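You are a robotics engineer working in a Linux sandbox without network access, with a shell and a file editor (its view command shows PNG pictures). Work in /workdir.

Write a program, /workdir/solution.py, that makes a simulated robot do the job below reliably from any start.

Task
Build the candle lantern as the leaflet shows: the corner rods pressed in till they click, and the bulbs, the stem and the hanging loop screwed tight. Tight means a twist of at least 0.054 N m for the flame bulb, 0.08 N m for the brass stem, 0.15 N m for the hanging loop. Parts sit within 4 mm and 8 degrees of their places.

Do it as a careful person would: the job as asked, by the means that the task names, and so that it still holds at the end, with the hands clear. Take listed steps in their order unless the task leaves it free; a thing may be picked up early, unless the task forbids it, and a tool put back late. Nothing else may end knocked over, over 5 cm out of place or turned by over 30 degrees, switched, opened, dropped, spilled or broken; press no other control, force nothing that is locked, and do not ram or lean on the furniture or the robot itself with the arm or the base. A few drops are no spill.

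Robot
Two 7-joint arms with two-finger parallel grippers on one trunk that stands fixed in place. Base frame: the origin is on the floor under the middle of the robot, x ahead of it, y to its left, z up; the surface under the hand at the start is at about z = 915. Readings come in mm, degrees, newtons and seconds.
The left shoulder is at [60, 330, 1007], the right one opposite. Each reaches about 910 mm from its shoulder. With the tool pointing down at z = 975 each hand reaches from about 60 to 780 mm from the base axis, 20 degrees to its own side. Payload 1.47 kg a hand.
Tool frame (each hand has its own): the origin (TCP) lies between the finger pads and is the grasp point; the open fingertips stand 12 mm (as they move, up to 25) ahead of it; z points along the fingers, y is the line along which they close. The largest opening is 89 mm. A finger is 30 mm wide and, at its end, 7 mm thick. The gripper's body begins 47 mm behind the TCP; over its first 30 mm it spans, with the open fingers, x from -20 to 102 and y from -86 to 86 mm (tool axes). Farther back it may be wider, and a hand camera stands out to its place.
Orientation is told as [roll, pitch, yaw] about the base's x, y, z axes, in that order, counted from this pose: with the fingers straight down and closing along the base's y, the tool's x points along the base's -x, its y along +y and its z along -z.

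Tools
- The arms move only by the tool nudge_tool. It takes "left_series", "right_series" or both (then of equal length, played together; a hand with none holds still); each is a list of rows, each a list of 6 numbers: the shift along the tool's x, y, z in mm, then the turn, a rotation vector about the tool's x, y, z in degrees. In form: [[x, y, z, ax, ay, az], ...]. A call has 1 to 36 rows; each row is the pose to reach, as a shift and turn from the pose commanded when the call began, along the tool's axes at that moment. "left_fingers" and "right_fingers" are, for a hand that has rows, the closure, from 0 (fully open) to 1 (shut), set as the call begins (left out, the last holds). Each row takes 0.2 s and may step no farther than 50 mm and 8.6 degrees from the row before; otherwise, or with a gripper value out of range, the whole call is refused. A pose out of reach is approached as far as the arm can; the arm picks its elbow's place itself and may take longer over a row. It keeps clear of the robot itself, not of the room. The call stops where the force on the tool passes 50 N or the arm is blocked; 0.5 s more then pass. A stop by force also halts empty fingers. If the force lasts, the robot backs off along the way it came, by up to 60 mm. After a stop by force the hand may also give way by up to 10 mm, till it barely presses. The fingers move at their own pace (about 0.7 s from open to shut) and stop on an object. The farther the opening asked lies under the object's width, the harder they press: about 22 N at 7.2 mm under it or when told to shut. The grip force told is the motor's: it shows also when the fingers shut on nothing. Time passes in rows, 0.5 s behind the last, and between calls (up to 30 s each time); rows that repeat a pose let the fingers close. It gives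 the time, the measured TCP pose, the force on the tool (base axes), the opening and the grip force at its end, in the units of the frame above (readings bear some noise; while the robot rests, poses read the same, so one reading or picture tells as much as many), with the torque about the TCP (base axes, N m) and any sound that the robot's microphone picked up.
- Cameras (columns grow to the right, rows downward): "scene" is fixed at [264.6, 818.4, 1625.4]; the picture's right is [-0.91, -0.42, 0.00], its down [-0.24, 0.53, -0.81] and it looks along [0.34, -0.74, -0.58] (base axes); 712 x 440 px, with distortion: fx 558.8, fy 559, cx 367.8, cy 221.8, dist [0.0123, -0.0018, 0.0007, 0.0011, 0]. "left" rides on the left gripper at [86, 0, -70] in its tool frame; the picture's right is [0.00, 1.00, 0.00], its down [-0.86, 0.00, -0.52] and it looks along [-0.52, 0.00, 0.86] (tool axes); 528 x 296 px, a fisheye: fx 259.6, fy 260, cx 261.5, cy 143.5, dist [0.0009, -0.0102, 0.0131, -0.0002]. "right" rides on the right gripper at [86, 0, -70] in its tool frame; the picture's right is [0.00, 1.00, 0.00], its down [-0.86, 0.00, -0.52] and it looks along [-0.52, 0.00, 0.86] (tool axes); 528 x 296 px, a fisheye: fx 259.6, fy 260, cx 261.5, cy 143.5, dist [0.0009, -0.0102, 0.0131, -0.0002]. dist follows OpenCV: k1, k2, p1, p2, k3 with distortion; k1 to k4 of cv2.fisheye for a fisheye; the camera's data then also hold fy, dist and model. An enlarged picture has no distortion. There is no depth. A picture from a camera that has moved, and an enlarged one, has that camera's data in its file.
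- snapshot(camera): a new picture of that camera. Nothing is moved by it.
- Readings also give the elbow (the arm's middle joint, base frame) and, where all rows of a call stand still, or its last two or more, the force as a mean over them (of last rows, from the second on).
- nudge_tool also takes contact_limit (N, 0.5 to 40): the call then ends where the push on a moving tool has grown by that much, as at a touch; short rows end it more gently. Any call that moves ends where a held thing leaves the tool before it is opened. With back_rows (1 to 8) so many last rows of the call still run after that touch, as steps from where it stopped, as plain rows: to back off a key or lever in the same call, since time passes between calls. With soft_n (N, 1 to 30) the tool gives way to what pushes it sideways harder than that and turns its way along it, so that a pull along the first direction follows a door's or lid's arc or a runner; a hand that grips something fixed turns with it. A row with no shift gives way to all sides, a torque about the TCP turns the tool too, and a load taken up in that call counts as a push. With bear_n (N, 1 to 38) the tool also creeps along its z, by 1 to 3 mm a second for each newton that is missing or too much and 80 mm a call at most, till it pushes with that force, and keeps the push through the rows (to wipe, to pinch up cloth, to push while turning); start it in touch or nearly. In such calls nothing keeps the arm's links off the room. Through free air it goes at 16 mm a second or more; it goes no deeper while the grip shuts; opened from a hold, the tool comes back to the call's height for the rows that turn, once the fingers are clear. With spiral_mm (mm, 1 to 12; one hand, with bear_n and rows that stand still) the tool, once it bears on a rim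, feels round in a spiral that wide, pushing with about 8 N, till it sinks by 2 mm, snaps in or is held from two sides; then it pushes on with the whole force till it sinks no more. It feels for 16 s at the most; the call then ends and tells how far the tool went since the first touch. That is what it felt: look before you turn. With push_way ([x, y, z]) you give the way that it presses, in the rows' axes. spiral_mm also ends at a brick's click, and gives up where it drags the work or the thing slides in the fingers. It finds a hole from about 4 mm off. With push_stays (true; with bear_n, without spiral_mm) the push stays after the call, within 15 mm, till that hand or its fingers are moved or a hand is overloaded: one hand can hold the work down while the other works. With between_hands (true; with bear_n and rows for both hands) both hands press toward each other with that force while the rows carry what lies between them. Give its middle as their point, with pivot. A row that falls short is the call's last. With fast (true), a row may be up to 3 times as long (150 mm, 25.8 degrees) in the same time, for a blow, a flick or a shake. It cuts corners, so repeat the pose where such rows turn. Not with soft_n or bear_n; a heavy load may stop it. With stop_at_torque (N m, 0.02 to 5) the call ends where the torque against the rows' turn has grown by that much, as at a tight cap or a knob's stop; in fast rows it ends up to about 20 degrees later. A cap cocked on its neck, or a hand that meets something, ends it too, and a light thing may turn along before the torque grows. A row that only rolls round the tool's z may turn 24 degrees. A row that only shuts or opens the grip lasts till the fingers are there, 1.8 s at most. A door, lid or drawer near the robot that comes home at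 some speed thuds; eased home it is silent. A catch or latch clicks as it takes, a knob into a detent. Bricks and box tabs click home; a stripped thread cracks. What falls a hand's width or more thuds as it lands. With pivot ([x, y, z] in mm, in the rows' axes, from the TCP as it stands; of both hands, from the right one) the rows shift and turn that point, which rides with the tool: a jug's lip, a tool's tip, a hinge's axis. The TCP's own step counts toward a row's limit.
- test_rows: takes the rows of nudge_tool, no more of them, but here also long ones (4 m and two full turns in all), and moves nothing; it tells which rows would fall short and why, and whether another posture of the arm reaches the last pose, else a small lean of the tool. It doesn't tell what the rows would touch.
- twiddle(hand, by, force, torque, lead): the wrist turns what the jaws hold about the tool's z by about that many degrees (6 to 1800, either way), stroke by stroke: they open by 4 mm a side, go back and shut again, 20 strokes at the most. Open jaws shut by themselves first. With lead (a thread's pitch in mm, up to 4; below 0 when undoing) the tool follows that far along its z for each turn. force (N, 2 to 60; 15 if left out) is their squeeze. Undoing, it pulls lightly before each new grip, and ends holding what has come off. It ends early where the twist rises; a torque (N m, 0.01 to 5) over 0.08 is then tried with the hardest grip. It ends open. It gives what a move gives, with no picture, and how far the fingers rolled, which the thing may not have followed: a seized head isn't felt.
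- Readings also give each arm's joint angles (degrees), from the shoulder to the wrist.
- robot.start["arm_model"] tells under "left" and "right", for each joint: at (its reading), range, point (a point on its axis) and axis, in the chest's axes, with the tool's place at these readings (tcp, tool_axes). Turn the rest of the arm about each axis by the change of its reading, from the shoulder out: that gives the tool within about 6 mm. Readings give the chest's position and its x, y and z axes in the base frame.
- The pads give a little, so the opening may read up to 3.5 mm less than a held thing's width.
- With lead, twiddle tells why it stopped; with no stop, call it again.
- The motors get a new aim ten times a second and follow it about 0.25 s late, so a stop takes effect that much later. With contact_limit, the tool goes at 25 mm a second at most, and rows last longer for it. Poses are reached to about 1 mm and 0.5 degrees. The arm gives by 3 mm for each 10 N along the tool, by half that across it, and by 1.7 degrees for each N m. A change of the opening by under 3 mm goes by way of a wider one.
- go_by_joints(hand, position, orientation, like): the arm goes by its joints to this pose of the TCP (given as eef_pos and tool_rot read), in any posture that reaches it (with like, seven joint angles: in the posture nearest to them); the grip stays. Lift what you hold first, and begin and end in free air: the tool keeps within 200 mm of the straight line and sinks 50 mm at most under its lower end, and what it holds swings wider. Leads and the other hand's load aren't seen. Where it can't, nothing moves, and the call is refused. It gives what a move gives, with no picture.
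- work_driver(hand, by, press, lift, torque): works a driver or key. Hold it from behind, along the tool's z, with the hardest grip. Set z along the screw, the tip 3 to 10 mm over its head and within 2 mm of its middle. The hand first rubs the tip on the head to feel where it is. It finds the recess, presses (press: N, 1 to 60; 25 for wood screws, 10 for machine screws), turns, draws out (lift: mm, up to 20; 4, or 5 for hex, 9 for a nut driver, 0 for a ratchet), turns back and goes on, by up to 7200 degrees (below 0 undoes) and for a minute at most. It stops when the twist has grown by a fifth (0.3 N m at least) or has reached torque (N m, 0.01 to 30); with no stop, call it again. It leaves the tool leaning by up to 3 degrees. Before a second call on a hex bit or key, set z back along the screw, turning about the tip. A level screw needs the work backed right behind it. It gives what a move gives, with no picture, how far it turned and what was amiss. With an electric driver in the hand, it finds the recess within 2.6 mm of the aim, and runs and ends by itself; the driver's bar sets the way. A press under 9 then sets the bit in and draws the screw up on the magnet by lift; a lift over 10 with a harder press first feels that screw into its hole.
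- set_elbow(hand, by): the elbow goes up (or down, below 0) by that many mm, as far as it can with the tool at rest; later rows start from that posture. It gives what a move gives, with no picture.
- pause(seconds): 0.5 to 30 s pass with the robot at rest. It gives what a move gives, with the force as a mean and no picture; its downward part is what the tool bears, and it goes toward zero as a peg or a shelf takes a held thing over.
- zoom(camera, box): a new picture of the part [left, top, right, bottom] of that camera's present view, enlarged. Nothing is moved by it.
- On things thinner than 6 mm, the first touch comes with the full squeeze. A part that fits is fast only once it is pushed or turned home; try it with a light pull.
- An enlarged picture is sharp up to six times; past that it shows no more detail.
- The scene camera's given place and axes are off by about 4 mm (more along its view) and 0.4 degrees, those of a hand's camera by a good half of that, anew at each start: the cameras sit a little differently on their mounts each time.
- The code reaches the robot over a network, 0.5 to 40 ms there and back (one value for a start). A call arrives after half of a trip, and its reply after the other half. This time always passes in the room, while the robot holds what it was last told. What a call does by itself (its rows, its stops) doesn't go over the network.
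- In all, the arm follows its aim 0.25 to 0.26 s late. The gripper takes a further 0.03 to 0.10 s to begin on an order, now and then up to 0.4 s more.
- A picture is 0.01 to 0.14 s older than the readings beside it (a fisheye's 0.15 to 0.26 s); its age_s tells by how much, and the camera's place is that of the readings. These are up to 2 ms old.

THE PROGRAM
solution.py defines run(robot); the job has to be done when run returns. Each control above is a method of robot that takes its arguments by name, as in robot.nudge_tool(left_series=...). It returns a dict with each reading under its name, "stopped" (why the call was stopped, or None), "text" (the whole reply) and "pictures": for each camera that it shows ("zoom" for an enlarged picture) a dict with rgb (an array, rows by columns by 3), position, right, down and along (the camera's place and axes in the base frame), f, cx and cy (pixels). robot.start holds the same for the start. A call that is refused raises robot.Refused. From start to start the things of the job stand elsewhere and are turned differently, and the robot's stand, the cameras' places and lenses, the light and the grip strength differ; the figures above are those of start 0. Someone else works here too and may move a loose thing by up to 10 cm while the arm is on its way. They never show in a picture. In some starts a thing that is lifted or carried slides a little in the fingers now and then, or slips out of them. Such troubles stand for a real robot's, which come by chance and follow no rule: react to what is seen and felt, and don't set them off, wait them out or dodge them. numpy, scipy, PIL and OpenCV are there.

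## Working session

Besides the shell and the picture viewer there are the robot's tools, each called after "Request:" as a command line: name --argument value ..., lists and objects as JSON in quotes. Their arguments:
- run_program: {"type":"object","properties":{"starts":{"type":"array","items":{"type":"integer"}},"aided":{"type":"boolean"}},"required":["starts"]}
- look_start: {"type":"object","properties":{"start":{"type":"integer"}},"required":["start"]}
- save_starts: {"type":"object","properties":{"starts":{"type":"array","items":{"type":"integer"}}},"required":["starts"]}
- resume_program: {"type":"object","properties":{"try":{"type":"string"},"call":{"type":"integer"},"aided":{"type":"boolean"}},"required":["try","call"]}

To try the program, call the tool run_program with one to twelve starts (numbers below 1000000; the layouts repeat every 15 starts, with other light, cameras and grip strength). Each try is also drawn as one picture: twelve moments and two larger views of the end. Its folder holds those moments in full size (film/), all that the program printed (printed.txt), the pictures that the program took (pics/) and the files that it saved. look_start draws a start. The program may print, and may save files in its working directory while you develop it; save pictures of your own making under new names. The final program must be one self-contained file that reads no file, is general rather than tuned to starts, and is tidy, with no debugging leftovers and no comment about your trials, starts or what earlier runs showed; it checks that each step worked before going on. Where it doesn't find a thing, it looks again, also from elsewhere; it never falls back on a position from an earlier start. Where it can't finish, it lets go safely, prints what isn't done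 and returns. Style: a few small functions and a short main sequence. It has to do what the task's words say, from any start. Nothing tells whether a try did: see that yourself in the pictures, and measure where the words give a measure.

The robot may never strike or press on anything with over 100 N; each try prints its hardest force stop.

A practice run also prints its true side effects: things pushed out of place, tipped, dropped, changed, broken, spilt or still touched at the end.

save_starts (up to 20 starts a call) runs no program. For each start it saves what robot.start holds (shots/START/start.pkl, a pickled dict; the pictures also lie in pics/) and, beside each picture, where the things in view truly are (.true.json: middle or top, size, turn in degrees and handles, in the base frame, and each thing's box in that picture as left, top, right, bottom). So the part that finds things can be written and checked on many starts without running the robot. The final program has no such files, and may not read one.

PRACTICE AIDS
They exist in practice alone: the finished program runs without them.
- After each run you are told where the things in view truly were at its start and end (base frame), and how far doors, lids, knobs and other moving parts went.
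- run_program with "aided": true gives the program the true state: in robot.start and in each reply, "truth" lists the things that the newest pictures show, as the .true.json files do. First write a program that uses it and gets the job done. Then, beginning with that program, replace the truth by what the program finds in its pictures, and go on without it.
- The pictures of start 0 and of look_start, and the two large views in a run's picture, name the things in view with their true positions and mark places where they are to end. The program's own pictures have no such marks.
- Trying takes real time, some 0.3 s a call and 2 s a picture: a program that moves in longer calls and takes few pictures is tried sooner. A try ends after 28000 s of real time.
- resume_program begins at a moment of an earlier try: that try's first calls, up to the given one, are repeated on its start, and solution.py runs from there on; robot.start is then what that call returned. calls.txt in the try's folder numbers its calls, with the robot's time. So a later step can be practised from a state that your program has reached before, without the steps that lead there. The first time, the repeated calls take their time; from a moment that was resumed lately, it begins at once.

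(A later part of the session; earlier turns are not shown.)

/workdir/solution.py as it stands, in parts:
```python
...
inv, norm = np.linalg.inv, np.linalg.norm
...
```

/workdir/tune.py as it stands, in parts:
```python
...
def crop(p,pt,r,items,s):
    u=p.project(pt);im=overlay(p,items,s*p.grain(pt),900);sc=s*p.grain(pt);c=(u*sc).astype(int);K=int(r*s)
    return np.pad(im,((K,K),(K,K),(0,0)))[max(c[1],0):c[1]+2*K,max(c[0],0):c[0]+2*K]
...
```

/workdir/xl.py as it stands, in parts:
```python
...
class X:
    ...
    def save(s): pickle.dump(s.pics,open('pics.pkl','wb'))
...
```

Request:
run_program --starts '[144,145,146,147,148,149,150,151]'

```text
start 144: the program ran to its end; ended at 1434 s after 794 calls; force stops 0; side effects: none; picture: runs/037_start144/film.png
truly, at the start (base frame, mm): lantern base middle [579.0, -24.0, 951.0], turned -102.0 degrees; brass spacer middle [662.0, 141.0, 926.0], turned -27.0 degrees; candle arm cross middle [666.0, 260.0, 945.0], turned -75.0 degrees; candle sleeve middle [350.0, -245.0, 937.0], turned 68.0 degrees; candle sleeve middle [551.0, -327.0, 937.0], turned -145.0 degrees; candle sleeve middle [430.0, -110.0, 937.0], turned -114.0 degrees; candle sleeve middle [342.0, -400.0, 937.0], turned 151.0 degrees; arched top frame middle [451.0, 268.0, 945.0], turned -151.0 degrees; brass rosette middle [358.0, -84.0, 919.0], turned -165.0 degrees; flame bulb middle [742.0, 39.0, 944.0], turned 72.0 degrees; corner rod middle [688.0, -165.0, 1004.0], turned 169.0 degrees; flame bulb middle [495.0, -362.0, 944.0], turned 28.0 degrees; corner rod middle [678.0, -214.0, 1004.0], turned 169.0 degrees; flame bulb middle [497.0, 122.0, 944.0], turned 25.0 degrees; corner rod middle [669.0, -264.0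, 1004.0], turned 169.0 degrees; flame bulb middle [562.0, -238.0, 944.0], turned -63.0 degrees
truly, at the end (base frame, mm): lantern base middle [479.0, -26.0, 951.0], turned -119.0 degrees; brass spacer middle [480.0, -26.0, 935.0], turned -96.0 degrees; candle arm cross middle [479.0, -26.0, 976.0], turned 151.0 degrees; candle sleeve middle [519.0, -48.0, 983.0], turned 78.0 degrees; candle sleeve middle [502.0, 14.0, 983.0], turned -147.0 degrees; candle sleeve middle [440.0, -4.0, 983.0], turned -123.0 degrees; candle sleeve middle [457.0, -65.0, 983.0], turned -167.0 degrees; arched top frame middle [479.0, -26.0, 1111.0], turned 151.0 degrees; brass rosette middle [480.0, -26.0, 1145.0], turned -170.0 degrees; flame bulb middle [502.0, 15.0, 1024.0], turned -127.0 degrees; corner rod middle [389.0, -51.0, 1012.0], turned -166.0 degrees; flame bulb middle [439.0, -3.0, 1024.0], turned -109.0 degrees; corner rod middle [569.0, 0.0, 1012.0], turned 149.0 degrees; flame bulb middle [457.0, -66.0, 1024.0], turned -162.0 degrees; corner rod middle [505.0, -115.0, 1012.0], turned 151.0 degrees; flame bulb middle [520.0, -48.0, 1024.0], turned 117.0 degrees
The spacer is in its place.
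The cross is in its place.
The sleeve is in its place.
The sleeve is in its place.
The sleeve is in its place.
The sleeve is in its place.
The bulb is in its place, tight after 899 degrees.
The bulb is in its place, tight after 899 degrees.
The bulb is in its place, tight after 905 degrees.
The bulb is in its place, tight after 884 degrees.
The rod is in its place.
The rod is in its place.
The rod is in its place.
The rod is in its place.
The stem is in its place, tight after 1414 degrees.
The top frame is in its place.
The rosette is in its place.
The loop is in its place, tight after 1573 degrees.
The lantern is built.

start 145: the program ran to its end; ended at 1451 s after 787 calls; force stops 0; side effects: none; picture: runs/037_start145/film.png
truly, at the start (base frame, mm): lantern base middle [625.0, 37.0, 951.0], turned -73.0 degrees; brass spacer middle [533.0, 184.0, 926.0], turned 138.0 degrees; candle arm cross middle [712.0, 309.0, 945.0], turned 5.0 degrees; candle sleeve middle [790.0, -2.0, 937.0], turned -108.0 degrees; candle sleeve middle [540.0, -129.0, 937.0], turned -50.0 degrees; candle sleeve middle [493.0, -363.0, 937.0], turned -31.0 degrees; candle sleeve middle [455.0, -43.0, 937.0], turned -156.0 degrees; arched top frame middle [530.0, 345.0, 945.0], turned -159.0 degrees; brass rosette middle [768.0, 64.0, 919.0], turned -142.0 degrees; flame bulb middle [473.0, 53.0, 944.0], turned 64.0 degrees; corner rod middle [622.0, -157.0, 1004.0], turned -176.0 degrees; flame bulb middle [809.0, -131.0, 944.0], turned 58.0 degrees; corner rod middle [625.0, -206.0, 1004.0], turned -176.0 degrees; flame bulb middle [550.0, -287.0, 944.0], turned 155.0 degrees; corner rod middle [628.0, -256.0, 1004.0], turned -176.0 degrees; flame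 bulb middle [382.0, 43.0, 944.0], turned 8.0 degrees
truly, at the end (base frame, mm): lantern base middle [391.0, 151.0, 951.0], turned -91.0 degrees; brass spacer middle [391.0, 151.0, 935.0], turned 155.0 degrees; candle arm cross middle [392.0, 151.0, 976.0], turned -1.0 degrees; candle sleeve middle [393.0, 196.0, 983.0], turned -104.0 degrees; candle sleeve middle [438.0, 150.0, 983.0], turned -20.0 degrees; candle sleeve middle [391.0, 104.0, 983.0], turned 32.0 degrees; candle sleeve middle [345.0, 151.0, 983.0], turned -138.0 degrees; arched top frame middle [392.0, 151.0, 1111.0], turned 179.0 degrees; brass rosette middle [391.0, 151.0, 1145.0], turned 172.0 degrees; flame bulb middle [438.0, 150.0, 1024.0], turned -83.0 degrees; corner rod middle [324.0, 86.0, 1012.0], turned -131.0 degrees; flame bulb middle [393.0, 197.0, 1024.0], turned -66.0 degrees; corner rod middle [456.0, 84.0, 1012.0], turned 169.0 degrees; flame bulb middle [391.0, 105.0, 1024.0], turned 159.0 degrees; corner rod middle [327.0, 218.0, 1012.0], turned 178.0 degrees; flame bulb middle [346.0, 151.0, 1024.0], turned -111.0 degrees
The spacer is in its place.
The cross is in its place.
The sleeve is in its place.
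The sleeve is in its place.
The sleeve is in its place.
The sleeve is in its place.
The bulb is in its place, tight after 884 degrees.
The bulb is in its place, tight after 908 degrees.
The bulb is in its place, tight after 891 degrees.
The bulb is in its place, tight after 885 degrees.
The rod is in its place.
The rod is in its place.
The rod is in its place.
The rod is in its place.
The stem is in its place, tight after 1488 degrees.
The top frame is in its place.
Trying again: the fingers did not close on the rosette.
Trying again: the rosette is not where it was.
The rosette is in its place.
The loop is in its place, tight after 1557 degrees.
The lantern is built.

start 146: the program ran to its end; ended at 1348 s after 689 calls; force stops 0; side effects: none; picture: runs/037_start146/film.png
truly, at the start (base frame, mm): lantern base middle [455.0, 135.0, 951.0], turned 80.0 degrees; brass spacer middle [671.0, 159.0, 926.0], turned -173.0 degrees; candle arm cross middle [661.0, 357.0, 945.0], turned -2.0 degrees; candle sleeve middle [347.0, 4.0, 937.0], turned 71.0 degrees; candle sleeve middle [499.0, 6.0, 937.0], turned 12.0 degrees; candle sleeve middle [578.0, 102.0, 937.0], turned 97.0 degrees; candle sleeve middle [475.0, -255.0, 937.0], turned 162.0 degrees; arched top frame middle [471.0, 399.0, 945.0], turned 165.0 degrees; brass rosette middle [743.0, 128.0, 919.0], turned -133.0 degrees; flame bulb middle [326.0, -89.0, 944.0], turned -9.0 degrees; corner rod middle [658.0, -14.0, 1004.0], turned 162.0 degrees; flame bulb middle [682.0, 212.0, 944.0], turned 170.0 degrees; corner rod middle [642.0, -62.0, 1004.0], turned 162.0 degrees; flame bulb middle [332.0, -205.0, 944.0], turned 58.0 degrees; corner rod middle [627.0, -109.0,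 1004.0], turned 162.0 degrees; flame bulb middle [514.0, -91.0, 944.0], turned 177.0 degrees
truly, at the end (base frame, mm): lantern base middle [455.0, 135.0, 951.0], turned 80.0 degrees; brass spacer middle [455.0, 135.0, 935.0], turned -122.0 degrees; candle arm cross middle [455.0, 135.0, 976.0], turned -101.0 degrees; candle sleeve middle [501.0, 127.0, 983.0], turned 87.0 degrees; candle sleeve middle [410.0, 143.0, 983.0], turned 37.0 degrees; candle sleeve middle [464.0, 180.0, 983.0], turned 97.0 degrees; candle sleeve middle [447.0, 90.0, 983.0], turned -146.0 degrees; arched top frame middle [456.0, 135.0, 1111.0], turned 170.0 degrees; brass rosette middle [455.0, 135.0, 1145.0], turned -166.0 degrees; flame bulb middle [410.0, 143.0, 1024.0], turned -158.0 degrees; corner rod middle [532.0, 188.0, 1012.0], turned -174.0 degrees; flame bulb middle [501.0, 127.0, 1024.0], turned -18.0 degrees; corner rod middle [402.0, 211.0, 1012.0], turned 173.0 degrees; flame bulb middle [464.0, 180.0, 1024.0], turned -77.0 degrees; corner rod middle [379.0, 81.0, 1012.0], turned 176.0 degrees; flame bulb middle [447.0, 90.0, 1024.0], turned 20.0 degrees
The spacer is in its place.
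The cross is in its place.
The sleeve is in its place.
The sleeve is in its place.
The sleeve is in its place.
The sleeve is in its place.
The bulb is in its place, tight after 891 degrees.
The bulb is in its place, tight after 891 degrees.
The bulb is in its place, tight after 884 degrees.
The bulb is in its place, tight after 905 degrees.
The rod is in its place.
The rod is in its place.
The rod is in its place.
The rod is in its place.
The stem is in its place, tight after 1438 degrees.
The top frame is in its place.
The rosette is in its place.
The loop is in its place, tight after 1576 degrees.
The lantern is built.

start 147: the program ran to its end; ended at 1431 s after 769 calls; force stops 0; side effects: none; picture: runs/037_start147/film.png
truly, at the start (base frame, mm): lantern base middle [514.0, 94.0, 951.0], turned -102.0 degrees; brass spacer middle [603.0, 231.0, 926.0], turned -118.0 degrees; candle arm cross middle [659.0, 378.0, 945.0], turned 70.0 degrees; candle sleeve middle [355.0, -264.0, 937.0], turned 145.0 degrees; candle sleeve middle [344.0, 143.0, 937.0], turned 84.0 degrees; candle sleeve middle [732.0, 88.0, 937.0], turned 10.0 degrees; candle sleeve middle [518.0, -258.0, 937.0], turned 84.0 degrees; arched top frame middle [405.0, 339.0, 945.0], turned -163.0 degrees; brass rosette middle [539.0, 229.0, 919.0], turned 166.0 degrees; flame bulb middle [513.0, -323.0, 944.0], turned -161.0 degrees; corner rod middle [626.0, -44.0, 1004.0], turned 179.0 degrees; flame bulb middle [333.0, -36.0, 944.0], turned 141.0 degrees; corner rod middle [625.0, -94.0, 1004.0], turned 179.0 degrees; flame bulb middle [521.0, -181.0, 944.0], turned 66.0 degrees; corner rod middle [623.0, -144.0, 1004.0], turned 179.0 degrees; flame bulb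 middle [512.0, -127.0, 944.0], turned 67.0 degrees
truly, at the end (base frame, mm): lantern base middle [514.0, 94.0, 951.0], turned -102.0 degrees; brass spacer middle [515.0, 93.0, 935.0], turned 176.0 degrees; candle arm cross middle [513.0, 94.0, 976.0], turned -12.0 degrees; candle sleeve middle [504.0, 50.0, 983.0], turned 174.0 degrees; candle sleeve middle [469.0, 103.0, 983.0], turned 65.0 degrees; candle sleeve middle [522.0, 139.0, 983.0], turned 9.0 degrees; candle sleeve middle [558.0, 85.0, 983.0], turned 142.0 degrees; arched top frame middle [514.0, 93.0, 1111.0], turned 168.0 degrees; brass rosette middle [513.0, 93.0, 1145.0], turned 155.0 degrees; flame bulb middle [504.0, 49.0, 1024.0], turned 47.0 degrees; corner rod middle [592.0, 145.0, 1012.0], turned -175.0 degrees; flame bulb middle [468.0, 104.0, 1024.0], turned -38.0 degrees; corner rod middle [463.0, 172.0, 1012.0], turned -177.0 degrees; flame bulb middle [523.0, 139.0, 1024.0], turned -109.0 degrees; corner rod middle [565.0, 16.0, 1012.0], turned 151.0 degrees; flame bulb middle [558.0, 85.0, 1024.0], turned -80.0 degrees
Trying again: the spacer is not where it was.
The spacer is in its place.
The cross is in its place.
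The sleeve is in its place.
The sleeve is in its place.
The sleeve is in its place.
The sleeve is in its place.
The bulb is in its place, tight after 891 degrees.
The bulb is in its place, tight after 891 degrees.
The bulb is in its place, tight after 884 degrees.
The bulb is in its place, tight after 899 degrees.
The rod is in its place.
The rod is in its place.
The rod is in its place.
The rod is in its place.
The stem is in its place, tight after 1415 degrees.
The top frame is in its place.
The rosette is in its place.
The loop is in its place, tight after 1571 degrees.
The lantern is built.

start 148: the program ran to its end; ended at 1378 s after 729 calls; force stops 0; side effects: none; picture: runs/037_start148/film.png
truly, at the start (base frame, mm): lantern base middle [521.0, 26.0, 951.0], turned -91.0 degrees; brass spacer middle [360.0, 22.0, 926.0], turned -153.0 degrees; candle arm cross middle [617.0, 262.0, 945.0], turned -131.0 degrees; candle sleeve middle [515.0, -142.0, 937.0], turned -89.0 degrees; candle sleeve middle [451.0, -352.0, 937.0], turned 160.0 degrees; candle sleeve middle [749.0, -125.0, 937.0], turned -35.0 degrees; candle sleeve middle [521.0, -360.0, 937.0], turned 125.0 degrees; arched top frame middle [421.0, 209.0, 945.0], turned 84.0 degrees; brass rosette middle [667.0, 9.0, 919.0], turned -40.0 degrees; flame bulb middle [546.0, -184.0, 944.0], turned 109.0 degrees; corner rod middle [635.0, -108.0, 1004.0], turned 180.0 degrees; flame bulb middle [335.0, -219.0, 944.0], turned 49.0 degrees; corner rod middle [635.0, -158.0, 1004.0], turned 180.0 degrees; flame bulb middle [502.0, -260.0, 944.0], turned 171.0 degrees; corner rod middle [635.0, -208.0, 1004.0], turned 180.0 degrees; flame bulb middle [799.0, -123.0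, 944.0], turned -173.0 degrees
truly, at the end (base frame, mm): lantern base middle [471.0, 41.0, 951.0], turned -92.0 degrees; brass spacer middle [471.0, 41.0, 935.0], turned -159.0 degrees; candle arm cross middle [471.0, 41.0, 976.0], turned -91.0 degrees; candle sleeve middle [425.0, 41.0, 983.0], turned -20.0 degrees; candle sleeve middle [517.0, 40.0, 983.0], turned -99.0 degrees; candle sleeve middle [470.0, -5.0, 983.0], turned 13.0 degrees; candle sleeve middle [472.0, 87.0, 983.0], turned 169.0 degrees; arched top frame middle [471.0, 42.0, 1111.0], turned 88.0 degrees; brass rosette middle [471.0, 42.0, 1145.0], turned -59.0 degrees; flame bulb middle [517.0, 40.0, 1024.0], turned -94.0 degrees; corner rod middle [539.0, 105.0, 1012.0], turned -151.0 degrees; flame bulb middle [472.0, 87.0, 1024.0], turned -101.0 degrees; corner rod middle [407.0, 109.0, 1012.0], turned 164.0 degrees; flame bulb middle [425.0, 42.0, 1024.0], turned 20.0 degrees; corner rod middle [403.0, -23.0, 1012.0], turned 161.0 degrees; flame bulb middle [470.0, -5.0, 1024.0], turned 36.0 degrees
Trying again: the base is not where it was.
The spacer is in its place.
The cross is in its place.
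The sleeve is in its place.
The sleeve is in its place.
The sleeve is in its place.
The sleeve is in its place.
The bulb is in its place, tight after 905 degrees.
The bulb is in its place, tight after 905 degrees.
The bulb is in its place, tight after 891 degrees.
The bulb is in its place, tight after 905 degrees.
The rod is in its place.
The rod is in its place.
The rod is in its place.
The rod is in its place.
The stem is in its place, tight after 1445 degrees.
The top frame is in its place.
The rosette is in its place.
The loop is in its place, tight after 1560 degrees.
The lantern is built.

start 149: the program ran to its end; ended at 1253 s after 655 calls; force stops 0; side effects: none; picture: runs/037_start149/film.png
truly, at the start (base frame, mm): lantern base middle [550.0, 71.0, 951.0], turned -92.0 degrees; brass spacer middle [711.0, 120.0, 926.0], turned 63.0 degrees; candle arm cross middle [676.0, 231.0, 945.0], turned 83.0 degrees; candle sleeve middle [385.0, 17.0, 937.0], turned 176.0 degrees; candle sleeve middle [671.0, 54.0, 937.0], turned -48.0 degrees; candle sleeve middle [424.0, -72.0, 937.0], turned 62.0 degrees; candle sleeve middle [543.0, -252.0, 937.0], turned -174.0 degrees; arched top frame middle [416.0, 332.0, 945.0], turned -148.0 degrees; brass rosette middle [325.0, -145.0, 919.0], turned -152.0 degrees; flame bulb middle [572.0, -138.0, 944.0], turned -71.0 degrees; corner rod middle [645.0, -119.0, 1004.0], turned 179.0 degrees; flame bulb middle [726.0, -148.0, 944.0], turned -40.0 degrees; corner rod middle [644.0, -169.0, 1004.0], turned 179.0 degrees; flame bulb middle [521.0, -193.0, 944.0], turned -31.0 degrees; corner rod middle [643.0, -219.0, 1004.0], turned 179.0 degrees; flame bulb middle [433.0, 142.0,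 944.0], turned 17.0 degrees
truly, at the end (base frame, mm): lantern base middle [484.0, 34.0, 951.0], turned -92.0 degrees; brass spacer middle [484.0, 33.0, 935.0], turned 76.0 degrees; candle arm cross middle [484.0, 34.0, 976.0], turned 88.0 degrees; candle sleeve middle [486.0, 80.0, 983.0], turned 152.0 degrees; candle sleeve middle [482.0, -12.0, 983.0], turned -54.0 degrees; candle sleeve middle [530.0, 33.0, 983.0], turned 103.0 degrees; candle sleeve middle [439.0, 36.0, 983.0], turned 166.0 degrees; arched top frame middle [485.0, 34.0, 1111.0], turned 178.0 degrees; brass rosette middle [484.0, 34.0, 1145.0], turned -127.0 degrees; flame bulb middle [438.0, 36.0, 1024.0], turned 111.0 degrees; corner rod middle [552.0, 98.0, 1012.0], turned -153.0 degrees; flame bulb middle [483.0, -12.0, 1024.0], turned 137.0 degrees; corner rod middle [548.0, -34.0, 1012.0], turned 152.0 degrees; flame bulb middle [486.0, 80.0, 1024.0], turned 160.0 degrees; corner rod middle [420.0, 102.0, 1012.0], turned 169.0 degrees; flame bulb middle [530.0, 33.0, 1024.0], turned 152.0 degrees
The spacer is in its place.
The cross is in its place.
The sleeve is in its place.
The sleeve is in its place.
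The sleeve is in its place.
The sleeve is in its place.
The bulb is in its place, tight after 891 degrees.
The bulb is in its place, tight after 910 degrees.
The bulb is in its place, tight after 884 degrees.
The bulb is in its place, tight after 905 degrees.
The rod is in its place.
The rod is in its place.
The rod is in its place.
The rod is in its place.
The stem is in its place, tight after 1424 degrees.
The top frame is in its place.
The rosette is in its place.
The loop is in its place, tight after 1569 degrees.
The lantern is built.

start 150: the program ran to its end; ended at 1442 s after 770 calls; force stops 0; side effects: none; picture: runs/037_start150/film.png
truly, at the start (base frame, mm): lantern base middle [600.0, 50.0, 951.0], turned -171.0 degrees; brass spacer middle [586.0, 245.0, 926.0], turned 155.0 degrees; candle arm cross middle [676.0, 362.0, 945.0], turned 72.0 degrees; candle sleeve middle [344.0, 124.0, 937.0], turned -101.0 degrees; candle sleeve middle [754.0, -149.0, 937.0], turned 163.0 degrees; candle sleeve middle [324.0, -123.0, 937.0], turned 28.0 degrees; candle sleeve middle [534.0, -293.0, 937.0], turned -87.0 degrees; arched top frame middle [440.0, 296.0, 945.0], turned -89.0 degrees; brass rosette middle [385.0, 61.0, 919.0], turned 153.0 degrees; flame bulb middle [389.0, 66.0, 934.0], turned 35.0 degrees; corner rod middle [596.0, -131.0, 1004.0], turned -174.0 degrees; flame bulb middle [491.0, -214.0, 944.0], turned -177.0 degrees; corner rod middle [601.0, -180.0, 1004.0], turned -174.0 degrees; flame bulb middle [413.0, -68.0, 944.0], turned -41.0 degrees; corner rod middle [606.0, -230.0, 1004.0], turned -174.0 degrees; flame bulb middle [469.0, 49.0, 944.0], turned -50.0 degrees
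truly, at the end (base frame, mm): lantern base middle [535.0, 131.0, 951.0], turned 126.0 degrees; brass spacer middle [536.0, 130.0, 935.0], turned -104.0 degrees; candle arm cross middle [535.0, 131.0, 976.0], turned 36.0 degrees; candle sleeve middle [498.0, 104.0, 983.0], turned -90.0 degrees; candle sleeve middle [573.0, 158.0, 983.0], turned -167.0 degrees; candle sleeve middle [562.0, 94.0, 983.0], turned 61.0 degrees; candle sleeve middle [508.0, 168.0, 983.0], turned 25.0 degrees; arched top frame middle [535.0, 131.0, 1111.0], turned -144.0 degrees; brass rosette middle [535.0, 130.0, 1145.0], turned 179.0 degrees; flame bulb middle [508.0, 168.0, 1024.0], turned -42.0 degrees; corner rod middle [520.0, 39.0, 1012.0], turned 160.0 degrees; flame bulb middle [498.0, 104.0, 1024.0], turned 13.0 degrees; corner rod middle [442.0, 145.0, 1012.0], turned 173.0 degrees; flame bulb middle [562.0, 94.0, 1024.0], turned 159.0 degrees; corner rod middle [627.0, 116.0, 1012.0], turned -96.0 degrees; flame bulb middle [572.0, 158.0, 1024.0], turned -122.0 degrees
Trying again: the spacer slipped out of the fingers.
The spacer is in its place.
The cross is in its place.
The sleeve is in its place.
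The sleeve is in its place.
The sleeve is in its place.
The sleeve is in its place.
The bulb is in its place, tight after 906 degrees.
The bulb is in its place, tight after 884 degrees.
The bulb is in its place, tight after 884 degrees.
The bulb is in its place, tight after 905 degrees.
The rod is in its place.
The rod is in its place.
The rod is in its place.
The rod is in its place.
The stem is in its place, tight after 1482 degrees.
The top frame is in its place.
The rosette is in its place.
The loop is in its place, tight after 1517 degrees.
The lantern is built.

start 151: the program ran to its end; ended at 1403 s after 731 calls; force stops 0; side effects: none; picture: runs/037_start151/film.png
truly, at the start (base frame, mm): lantern base middle [616.0, 57.0, 951.0], turned 82.0 degrees; brass spacer middle [494.0, 198.0, 926.0], turned 133.0 degrees; candle arm cross middle [662.0, 321.0, 945.0], turned -59.0 degrees; candle sleeve middle [391.0, 33.0, 937.0], turned -101.0 degrees; candle sleeve middle [471.0, -57.0, 937.0], turned 62.0 degrees; candle sleeve middle [487.0, -128.0, 937.0], turned 65.0 degrees; candle sleeve middle [581.0, -360.0, 937.0], turned -158.0 degrees; arched top frame middle [433.0, 357.0, 945.0], turned 3.0 degrees; brass rosette middle [480.0, 30.0, 919.0], turned 2.0 degrees; flame bulb middle [390.0, -67.0, 944.0], turned 160.0 degrees; corner rod middle [697.0, -124.0, 1004.0], turned 178.0 degrees; flame bulb middle [338.0, -276.0, 944.0], turned -55.0 degrees; corner rod middle [696.0, -173.0, 1004.0], turned 178.0 degrees; flame bulb middle [507.0, -263.0, 944.0], turned -76.0 degrees; corner rod middle [695.0, -223.0, 1004.0], turned 178.0 degrees; flame bulb middle [489.0, -325.0, 944.0], turned -93.0 degrees
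truly, at the end (base frame, mm): lantern base middle [390.0, 130.0, 951.0], turned -179.0 degrees; brass spacer middle [390.0, 129.0, 935.0], turned 43.0 degrees; candle arm cross middle [389.0, 130.0, 976.0], turned -89.0 degrees; candle sleeve middle [390.0, 83.0, 983.0], turned -140.0 degrees; candle sleeve middle [389.0, 176.0, 983.0], turned 76.0 degrees; candle sleeve middle [435.0, 130.0, 983.0], turned 78.0 degrees; candle sleeve middle [343.0, 129.0, 983.0], turned -95.0 degrees; arched top frame middle [390.0, 129.0, 1111.0], turned 1.0 degrees; brass rosette middle [390.0, 130.0, 1145.0], turned 23.0 degrees; flame bulb middle [435.0, 130.0, 1024.0], turned 6.0 degrees; corner rod middle [454.0, 197.0, 1012.0], turned -146.0 degrees; flame bulb middle [388.0, 176.0, 1024.0], turned 171.0 degrees; corner rod middle [322.0, 195.0, 1012.0], turned -164.0 degrees; flame bulb middle [390.0, 84.0, 1024.0], turned 126.0 degrees; corner rod middle [457.0, 65.0, 1012.0], turned 166.0 degrees; flame bulb middle [343.0, 129.0, 1024.0], turned 145.0 degrees
The spacer is in its place.
The cross is in its place.
The sleeve is in its place.
The sleeve is in its place.
The sleeve is in its place.
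The sleeve is in its place.
The bulb is in its place, tight after 899 degrees.
The bulb is in its place, tight after 891 degrees.
The bulb is in its place, tight after 890 degrees.
The bulb is in its place, tight after 905 degrees.
The rod is in its place.
The rod is in its place.
The rod is in its place.
The rod is in its place.
The stem is in its place, tight after 1489 degrees.
The top frame is in its place.
The rosette is in its place.
The loop is in its place, tight after 1525 degrees.
The lantern is built.
```

```bash
cd /workdir && cmp solution.py final_037.py && echo same; ls runs/037_start150 runs/037_start150/film; cat runs/037_start150/printed.txt | head -30
```

```text
same
runs/037_start150:
calls.txt
film
film.png
pics
printed.txt
solution.py

runs/037_start150/film:
00_0s.png
01_36s.png
02_70s.png
03_106s.png
04_183s.png
05_260s.png
06_362s.png
07_614s.png
08_940s.png
09_1110s.png
10_1301s.png
11_1442s.png
Trying again: the spacer slipped out of the fingers.
The spacer is in its place.
The cross is in its place.
The sleeve is in its place.
The sleeve is in its place.
The sleeve is in its place.
The sleeve is in its place.
The bulb is in its place, tight after 906 degrees.
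The bulb is in its place, tight after 884 degrees.
The bulb is in its place, tight after 884 degrees.
The bulb is in its place, tight after 905 degrees.
The rod is in its place.
The rod is in its place.
The rod is in its place.
The rod is in its place.
The stem is in its place, tight after 1482 degrees.
The top frame is in its place.
The rosette is in its place.
The loop is in its place, tight after 1517 degrees.
The lantern is built.
```

View /workdir/runs/037_start150/film.png

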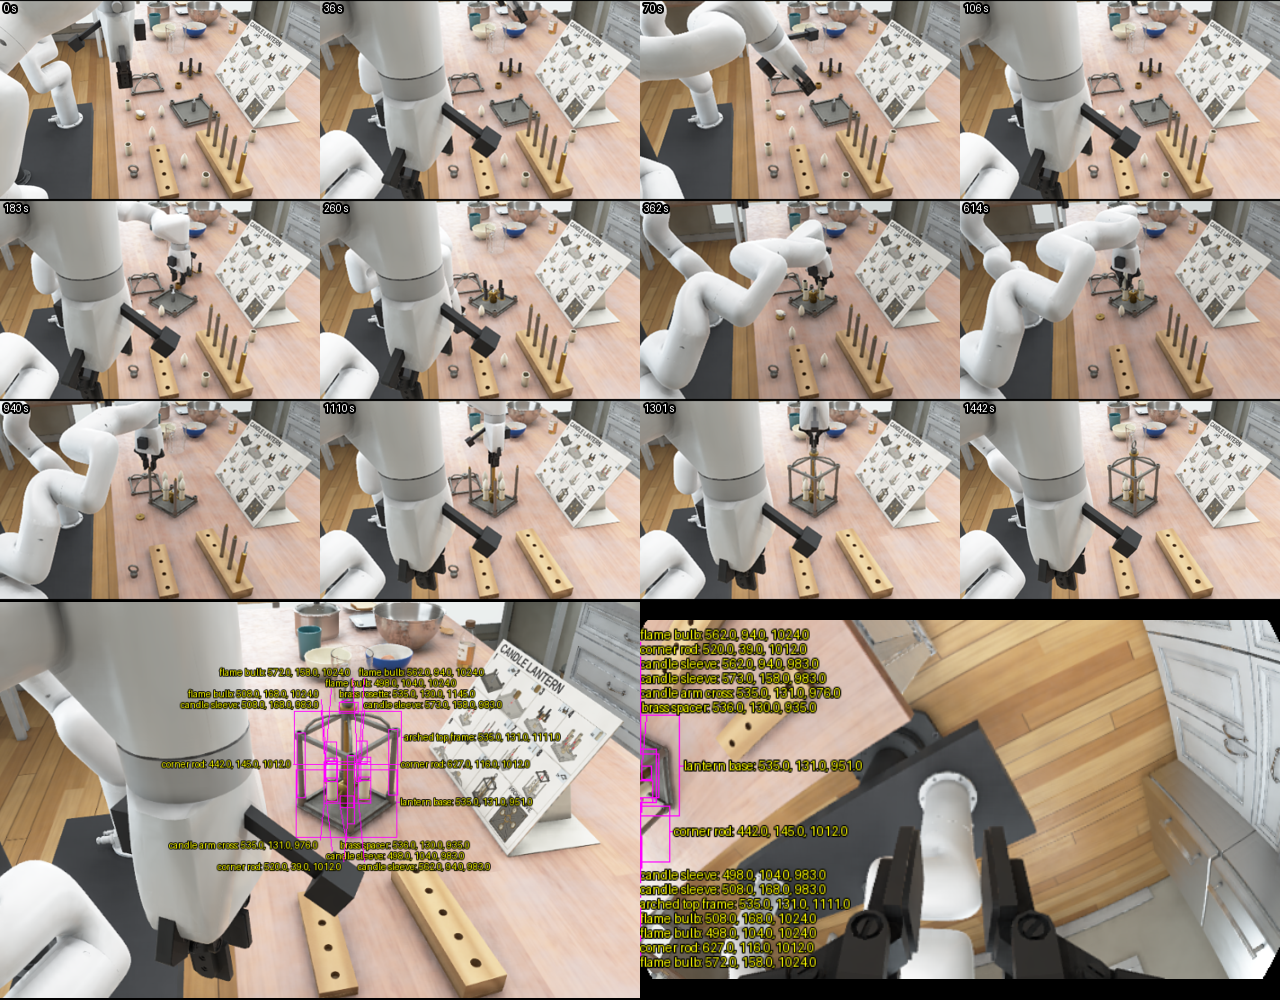

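View /workdir/runs/037_start145/film.png

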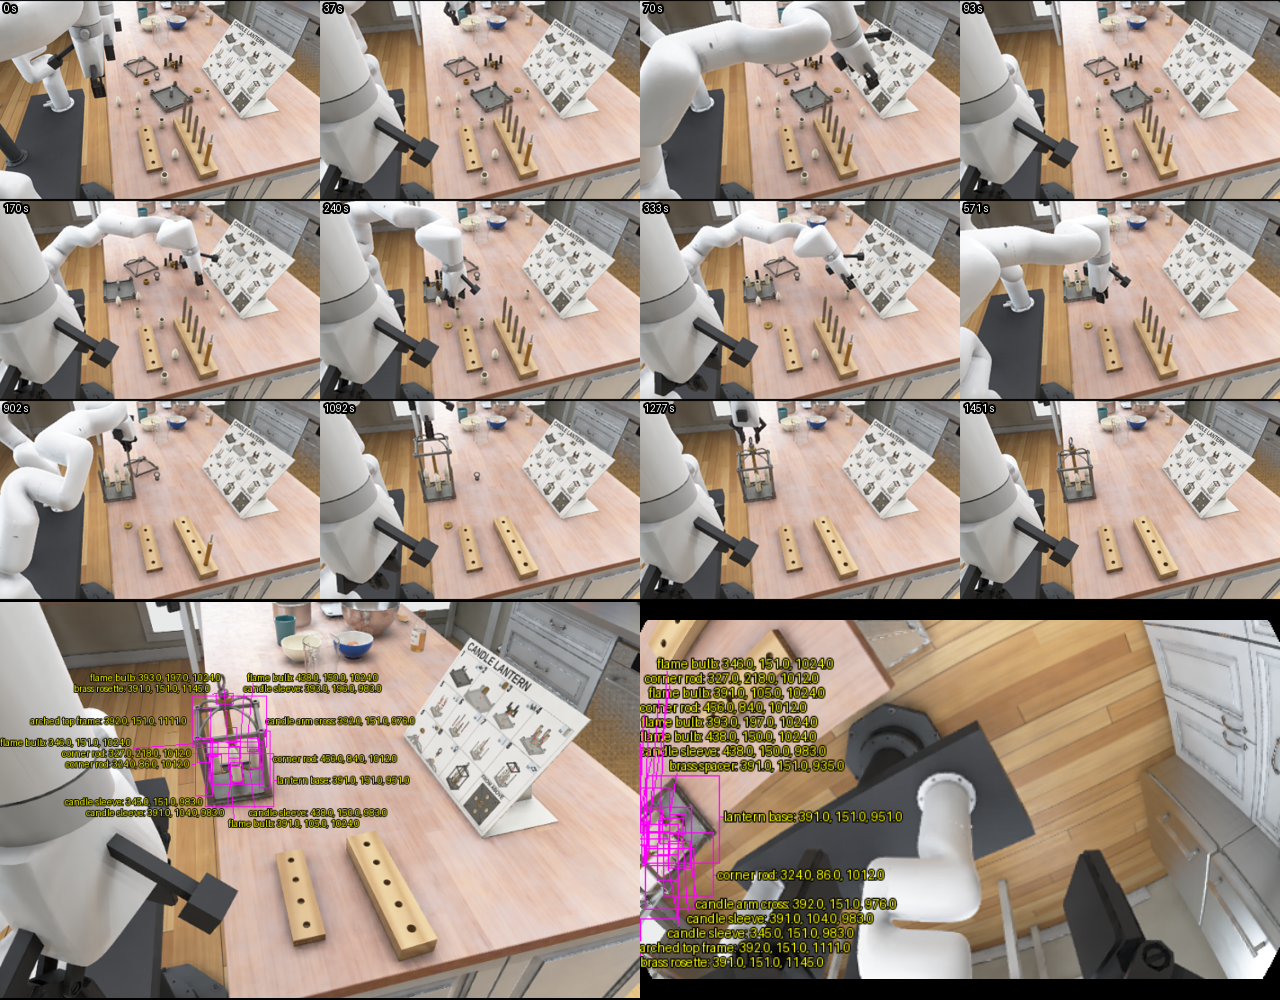

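```bash
cd /workdir && python3 - <<'E'
from PIL import Image, ImageDraw
import glob, json, numpy as np
tiles=[]
for s in range(144,152):
    f=sorted(glob.glob(f'runs/037_start{s}/film/11_*.png'))[0]
    im=Image.open(f).convert('RGB'); W,H=im.size
    c=im.crop((int(W*.26),int(H*.05),int(W*.70),int(H*.75)))
    c=c.resize((440,int(440*c.size[1]/c.size[0])),Image.LANCZOS)
    ImageDraw.Draw(c).text((4,4),str(s),fill=(255,0,0)); tiles.append(c)
w,h=tiles[0].size
m=Image.new('RGB',(w*4,h*2))
for i,t in enumerate(tiles): m.paste(t,((i%4)*w,(i//4)*h))
m.save('v/ends037.png'); print(m.size,(W,H))

# end positions as told by the run reply: base, yaw, spacer, cross, yaw, sleeves, top, yaw, rosette, bulbs, rods
D={
144:((479,-26),-119,(480,-26),(479,-26),151,[(519,-48),(502,14),(440,-4),(457,-65)],(479,-26),151,(480,-26),[(502,15),(439,-3),(457,-66),(520,-48)],[(389,-51),(569,0),(505,-115)]),
145:((391,151),-91,(391,151),(392,151),-1,[(393,196),(438,150),(391,104),(345,151)],(392,151),179,(391,151),[(438,150),(393,197),(391,105),(346,151)],[(324,86),(456,84),(327,218)]),
146:((455,135),80,(455,135),(455,135),-101,[(501,127),(410,143),(464,180),(447,90)],(456,135),170,(455,135),[(410,143),(501,127),(464,180),(447,90)],[(532,188),(402,211),(379,81)]),
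147:((514,94),-102,(515,93),(513,94),-12,[(504,50),(469,103),(522,139),(558,85)],(514,93),168,(513,93),[(504,49),(468,104),(523,139),(558,85)],[(592,145),(463,172),(565,16)]),
148:((471,41),-92,(471,41),(471,41),-91,[(425,41),(517,40),(470,-5),(472,87)],(471,42),88,(471,42),[(517,40),(472,87),(425,42),(470,-5)],[(539,105),(407,109),(403,-23)]),
149:((484,34),-92,(484,33),(484,34),88,[(486,80),(482,-12),(530,33),(439,36)],(485,34),178,(484,34),[(438,36),(483,-12),(486,80),(530,33)],[(552,98),(548,-34),(420,102)]),
150:((535,131),126,(536,130),(535,131),36,[(498,104),(573,158),(562,94),(508,168)],(535,131),-144,(535,130),[(508,168),(498,104),(562,94),(572,158)],[(520,39),(442,145),(627,116)]),
151:((390,130),-179,(390,129),(389,130),-89,[(390,83),(389,176),(435,130),(343,129)],(390,129),1,(390,130),[(435,130),(388,176),(390,84),(343,129)],[(454,197),(322,195),(457,65)])}
for s,(b,y,sp,cr,cy,sl,top,ty,ro,bu,rods) in D.items():
    b=np.array(b,float); a=np.radians(y); R=np.array([[np.cos(a),np.sin(a)],[-np.sin(a),np.cos(a)]])
    loc=lambda p:R@(np.array(p)-b)
    arms=np.array([(46,0),(-46,0),(0,46),(0,-46)]); cor=66*np.array([(1,1),(1,-1),(-1,1),(-1,-1)])
    e=[np.linalg.norm(loc(p)) for p in (sp,cr,top,ro)]+[np.linalg.norm(arms-loc(p),axis=1).min() for p in sl+bu]+[np.linalg.norm(cor-loc(p),axis=1).min() for p in rods]
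    print(s,'worst mm %.1f'%max(e),'cross/top deg',(cy-y+45)%90-45,(ty-y+45)%90-45)
E
grep -n -i -E "start [0-9]|trial|earlier run|debug|DBG|open\(|pickle|truth|TODO" solution.py; grep -n "^import\|^from" solution.py; sed -n '/^def run/,$p' solution.py
```

```text
(1760, 872) (640, 400)
144 worst mm 1.3 cross/top deg 0 0
145 worst mm 1.6 cross/top deg 0 0
146 worst mm 1.1 cross/top deg -1 0
147 worst mm 1.6 cross/top deg 0 0
148 worst mm 1.6 cross/top deg 1 0
149 worst mm 1.0 cross/top deg 0 0
150 worst mm 1.4 cross/top deg 0 0
151 worst mm 1.3 cross/top deg 0 0
2:import contextlib
3:import functools
4:import itertools
5:import re
6:from dataclasses import dataclass
8:import cv2
9:import numpy as np
10:from scipy import ndimage
11:from scipy.spatial.transform import Rotation
def run(robot):
    bench = Bench(robot)
    try:
        persist(bench, take_stock)
        persist(bench, place_base)
        persist(bench, make_room)
        carry_out(bench, CANDLE_STEPS)
        persist(bench, square_cross)
        for step in CROWN_STEPS:
            persist(bench, supply, step.shape)
        persist(bench, make_room)
        carry_out(bench, CAGE_STEPS + CROWN_STEPS)
        print("The lantern is built.")
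    except Trouble as trouble:
        left = [step.shape.name for step in to_do(bench, CANDLE_STEPS + CAGE_STEPS + CROWN_STEPS)]
        print(f"Gave up: {trouble}. Not done: {', '.join(left)}.")
    try:
        persist(bench, retire)
    except Trouble as trouble:
        print(f"The hands are not clear: {trouble}.")
```

View /workdir/v/ends037.png

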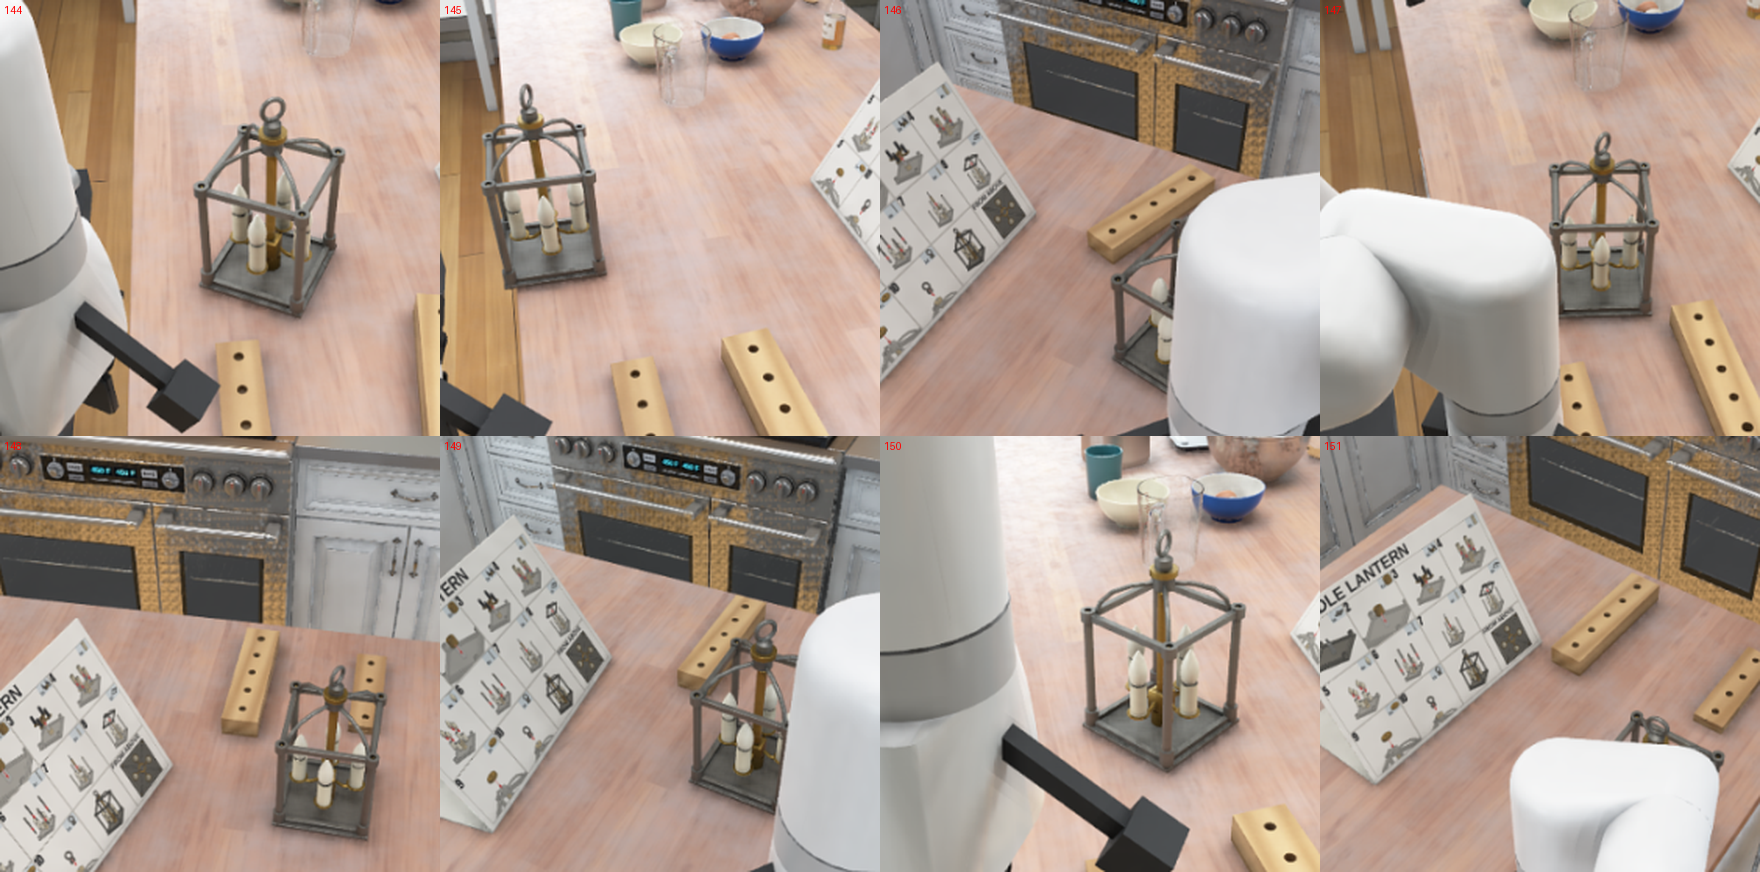

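```bash
cd /workdir && python3 - <<'E'
from PIL import Image, ImageDraw
import glob, os
rows=[]
for s in (146,151):
    fs=sorted(glob.glob(f'runs/037_start{s}/pics/*.png'), key=lambda f:(int(os.path.basename(f).split('_')[0]),f))
    print(s,len(fs),[os.path.basename(f) for f in fs[-6:]])
    ims=[Image.open(f).convert('RGB').resize((528,296)) for f in fs[-2:]]+[Image.open(sorted(glob.glob(f'runs/037_start{s}/film/10_*.png'))[0]).convert('RGB').resize((528,296))]
    rows.append(ims)
m=Image.new('RGB',(528*3,296*2))
for j,r in enumerate(rows):
    for i,t in enumerate(r): m.paste(t,(i*528,j*296))
m.save('v/ends037b.png')
E
```

```text
146 113 ['572_zoom.png', '575_zoom.png', '584_zoom.png', '585_zoom.png', '611_zoom.png', '614_zoom.png']
151 113 ['627_zoom.png', '631_zoom.png', '642_zoom.png', '643_zoom.png', '653_zoom.png', '656_zoom.png']
```

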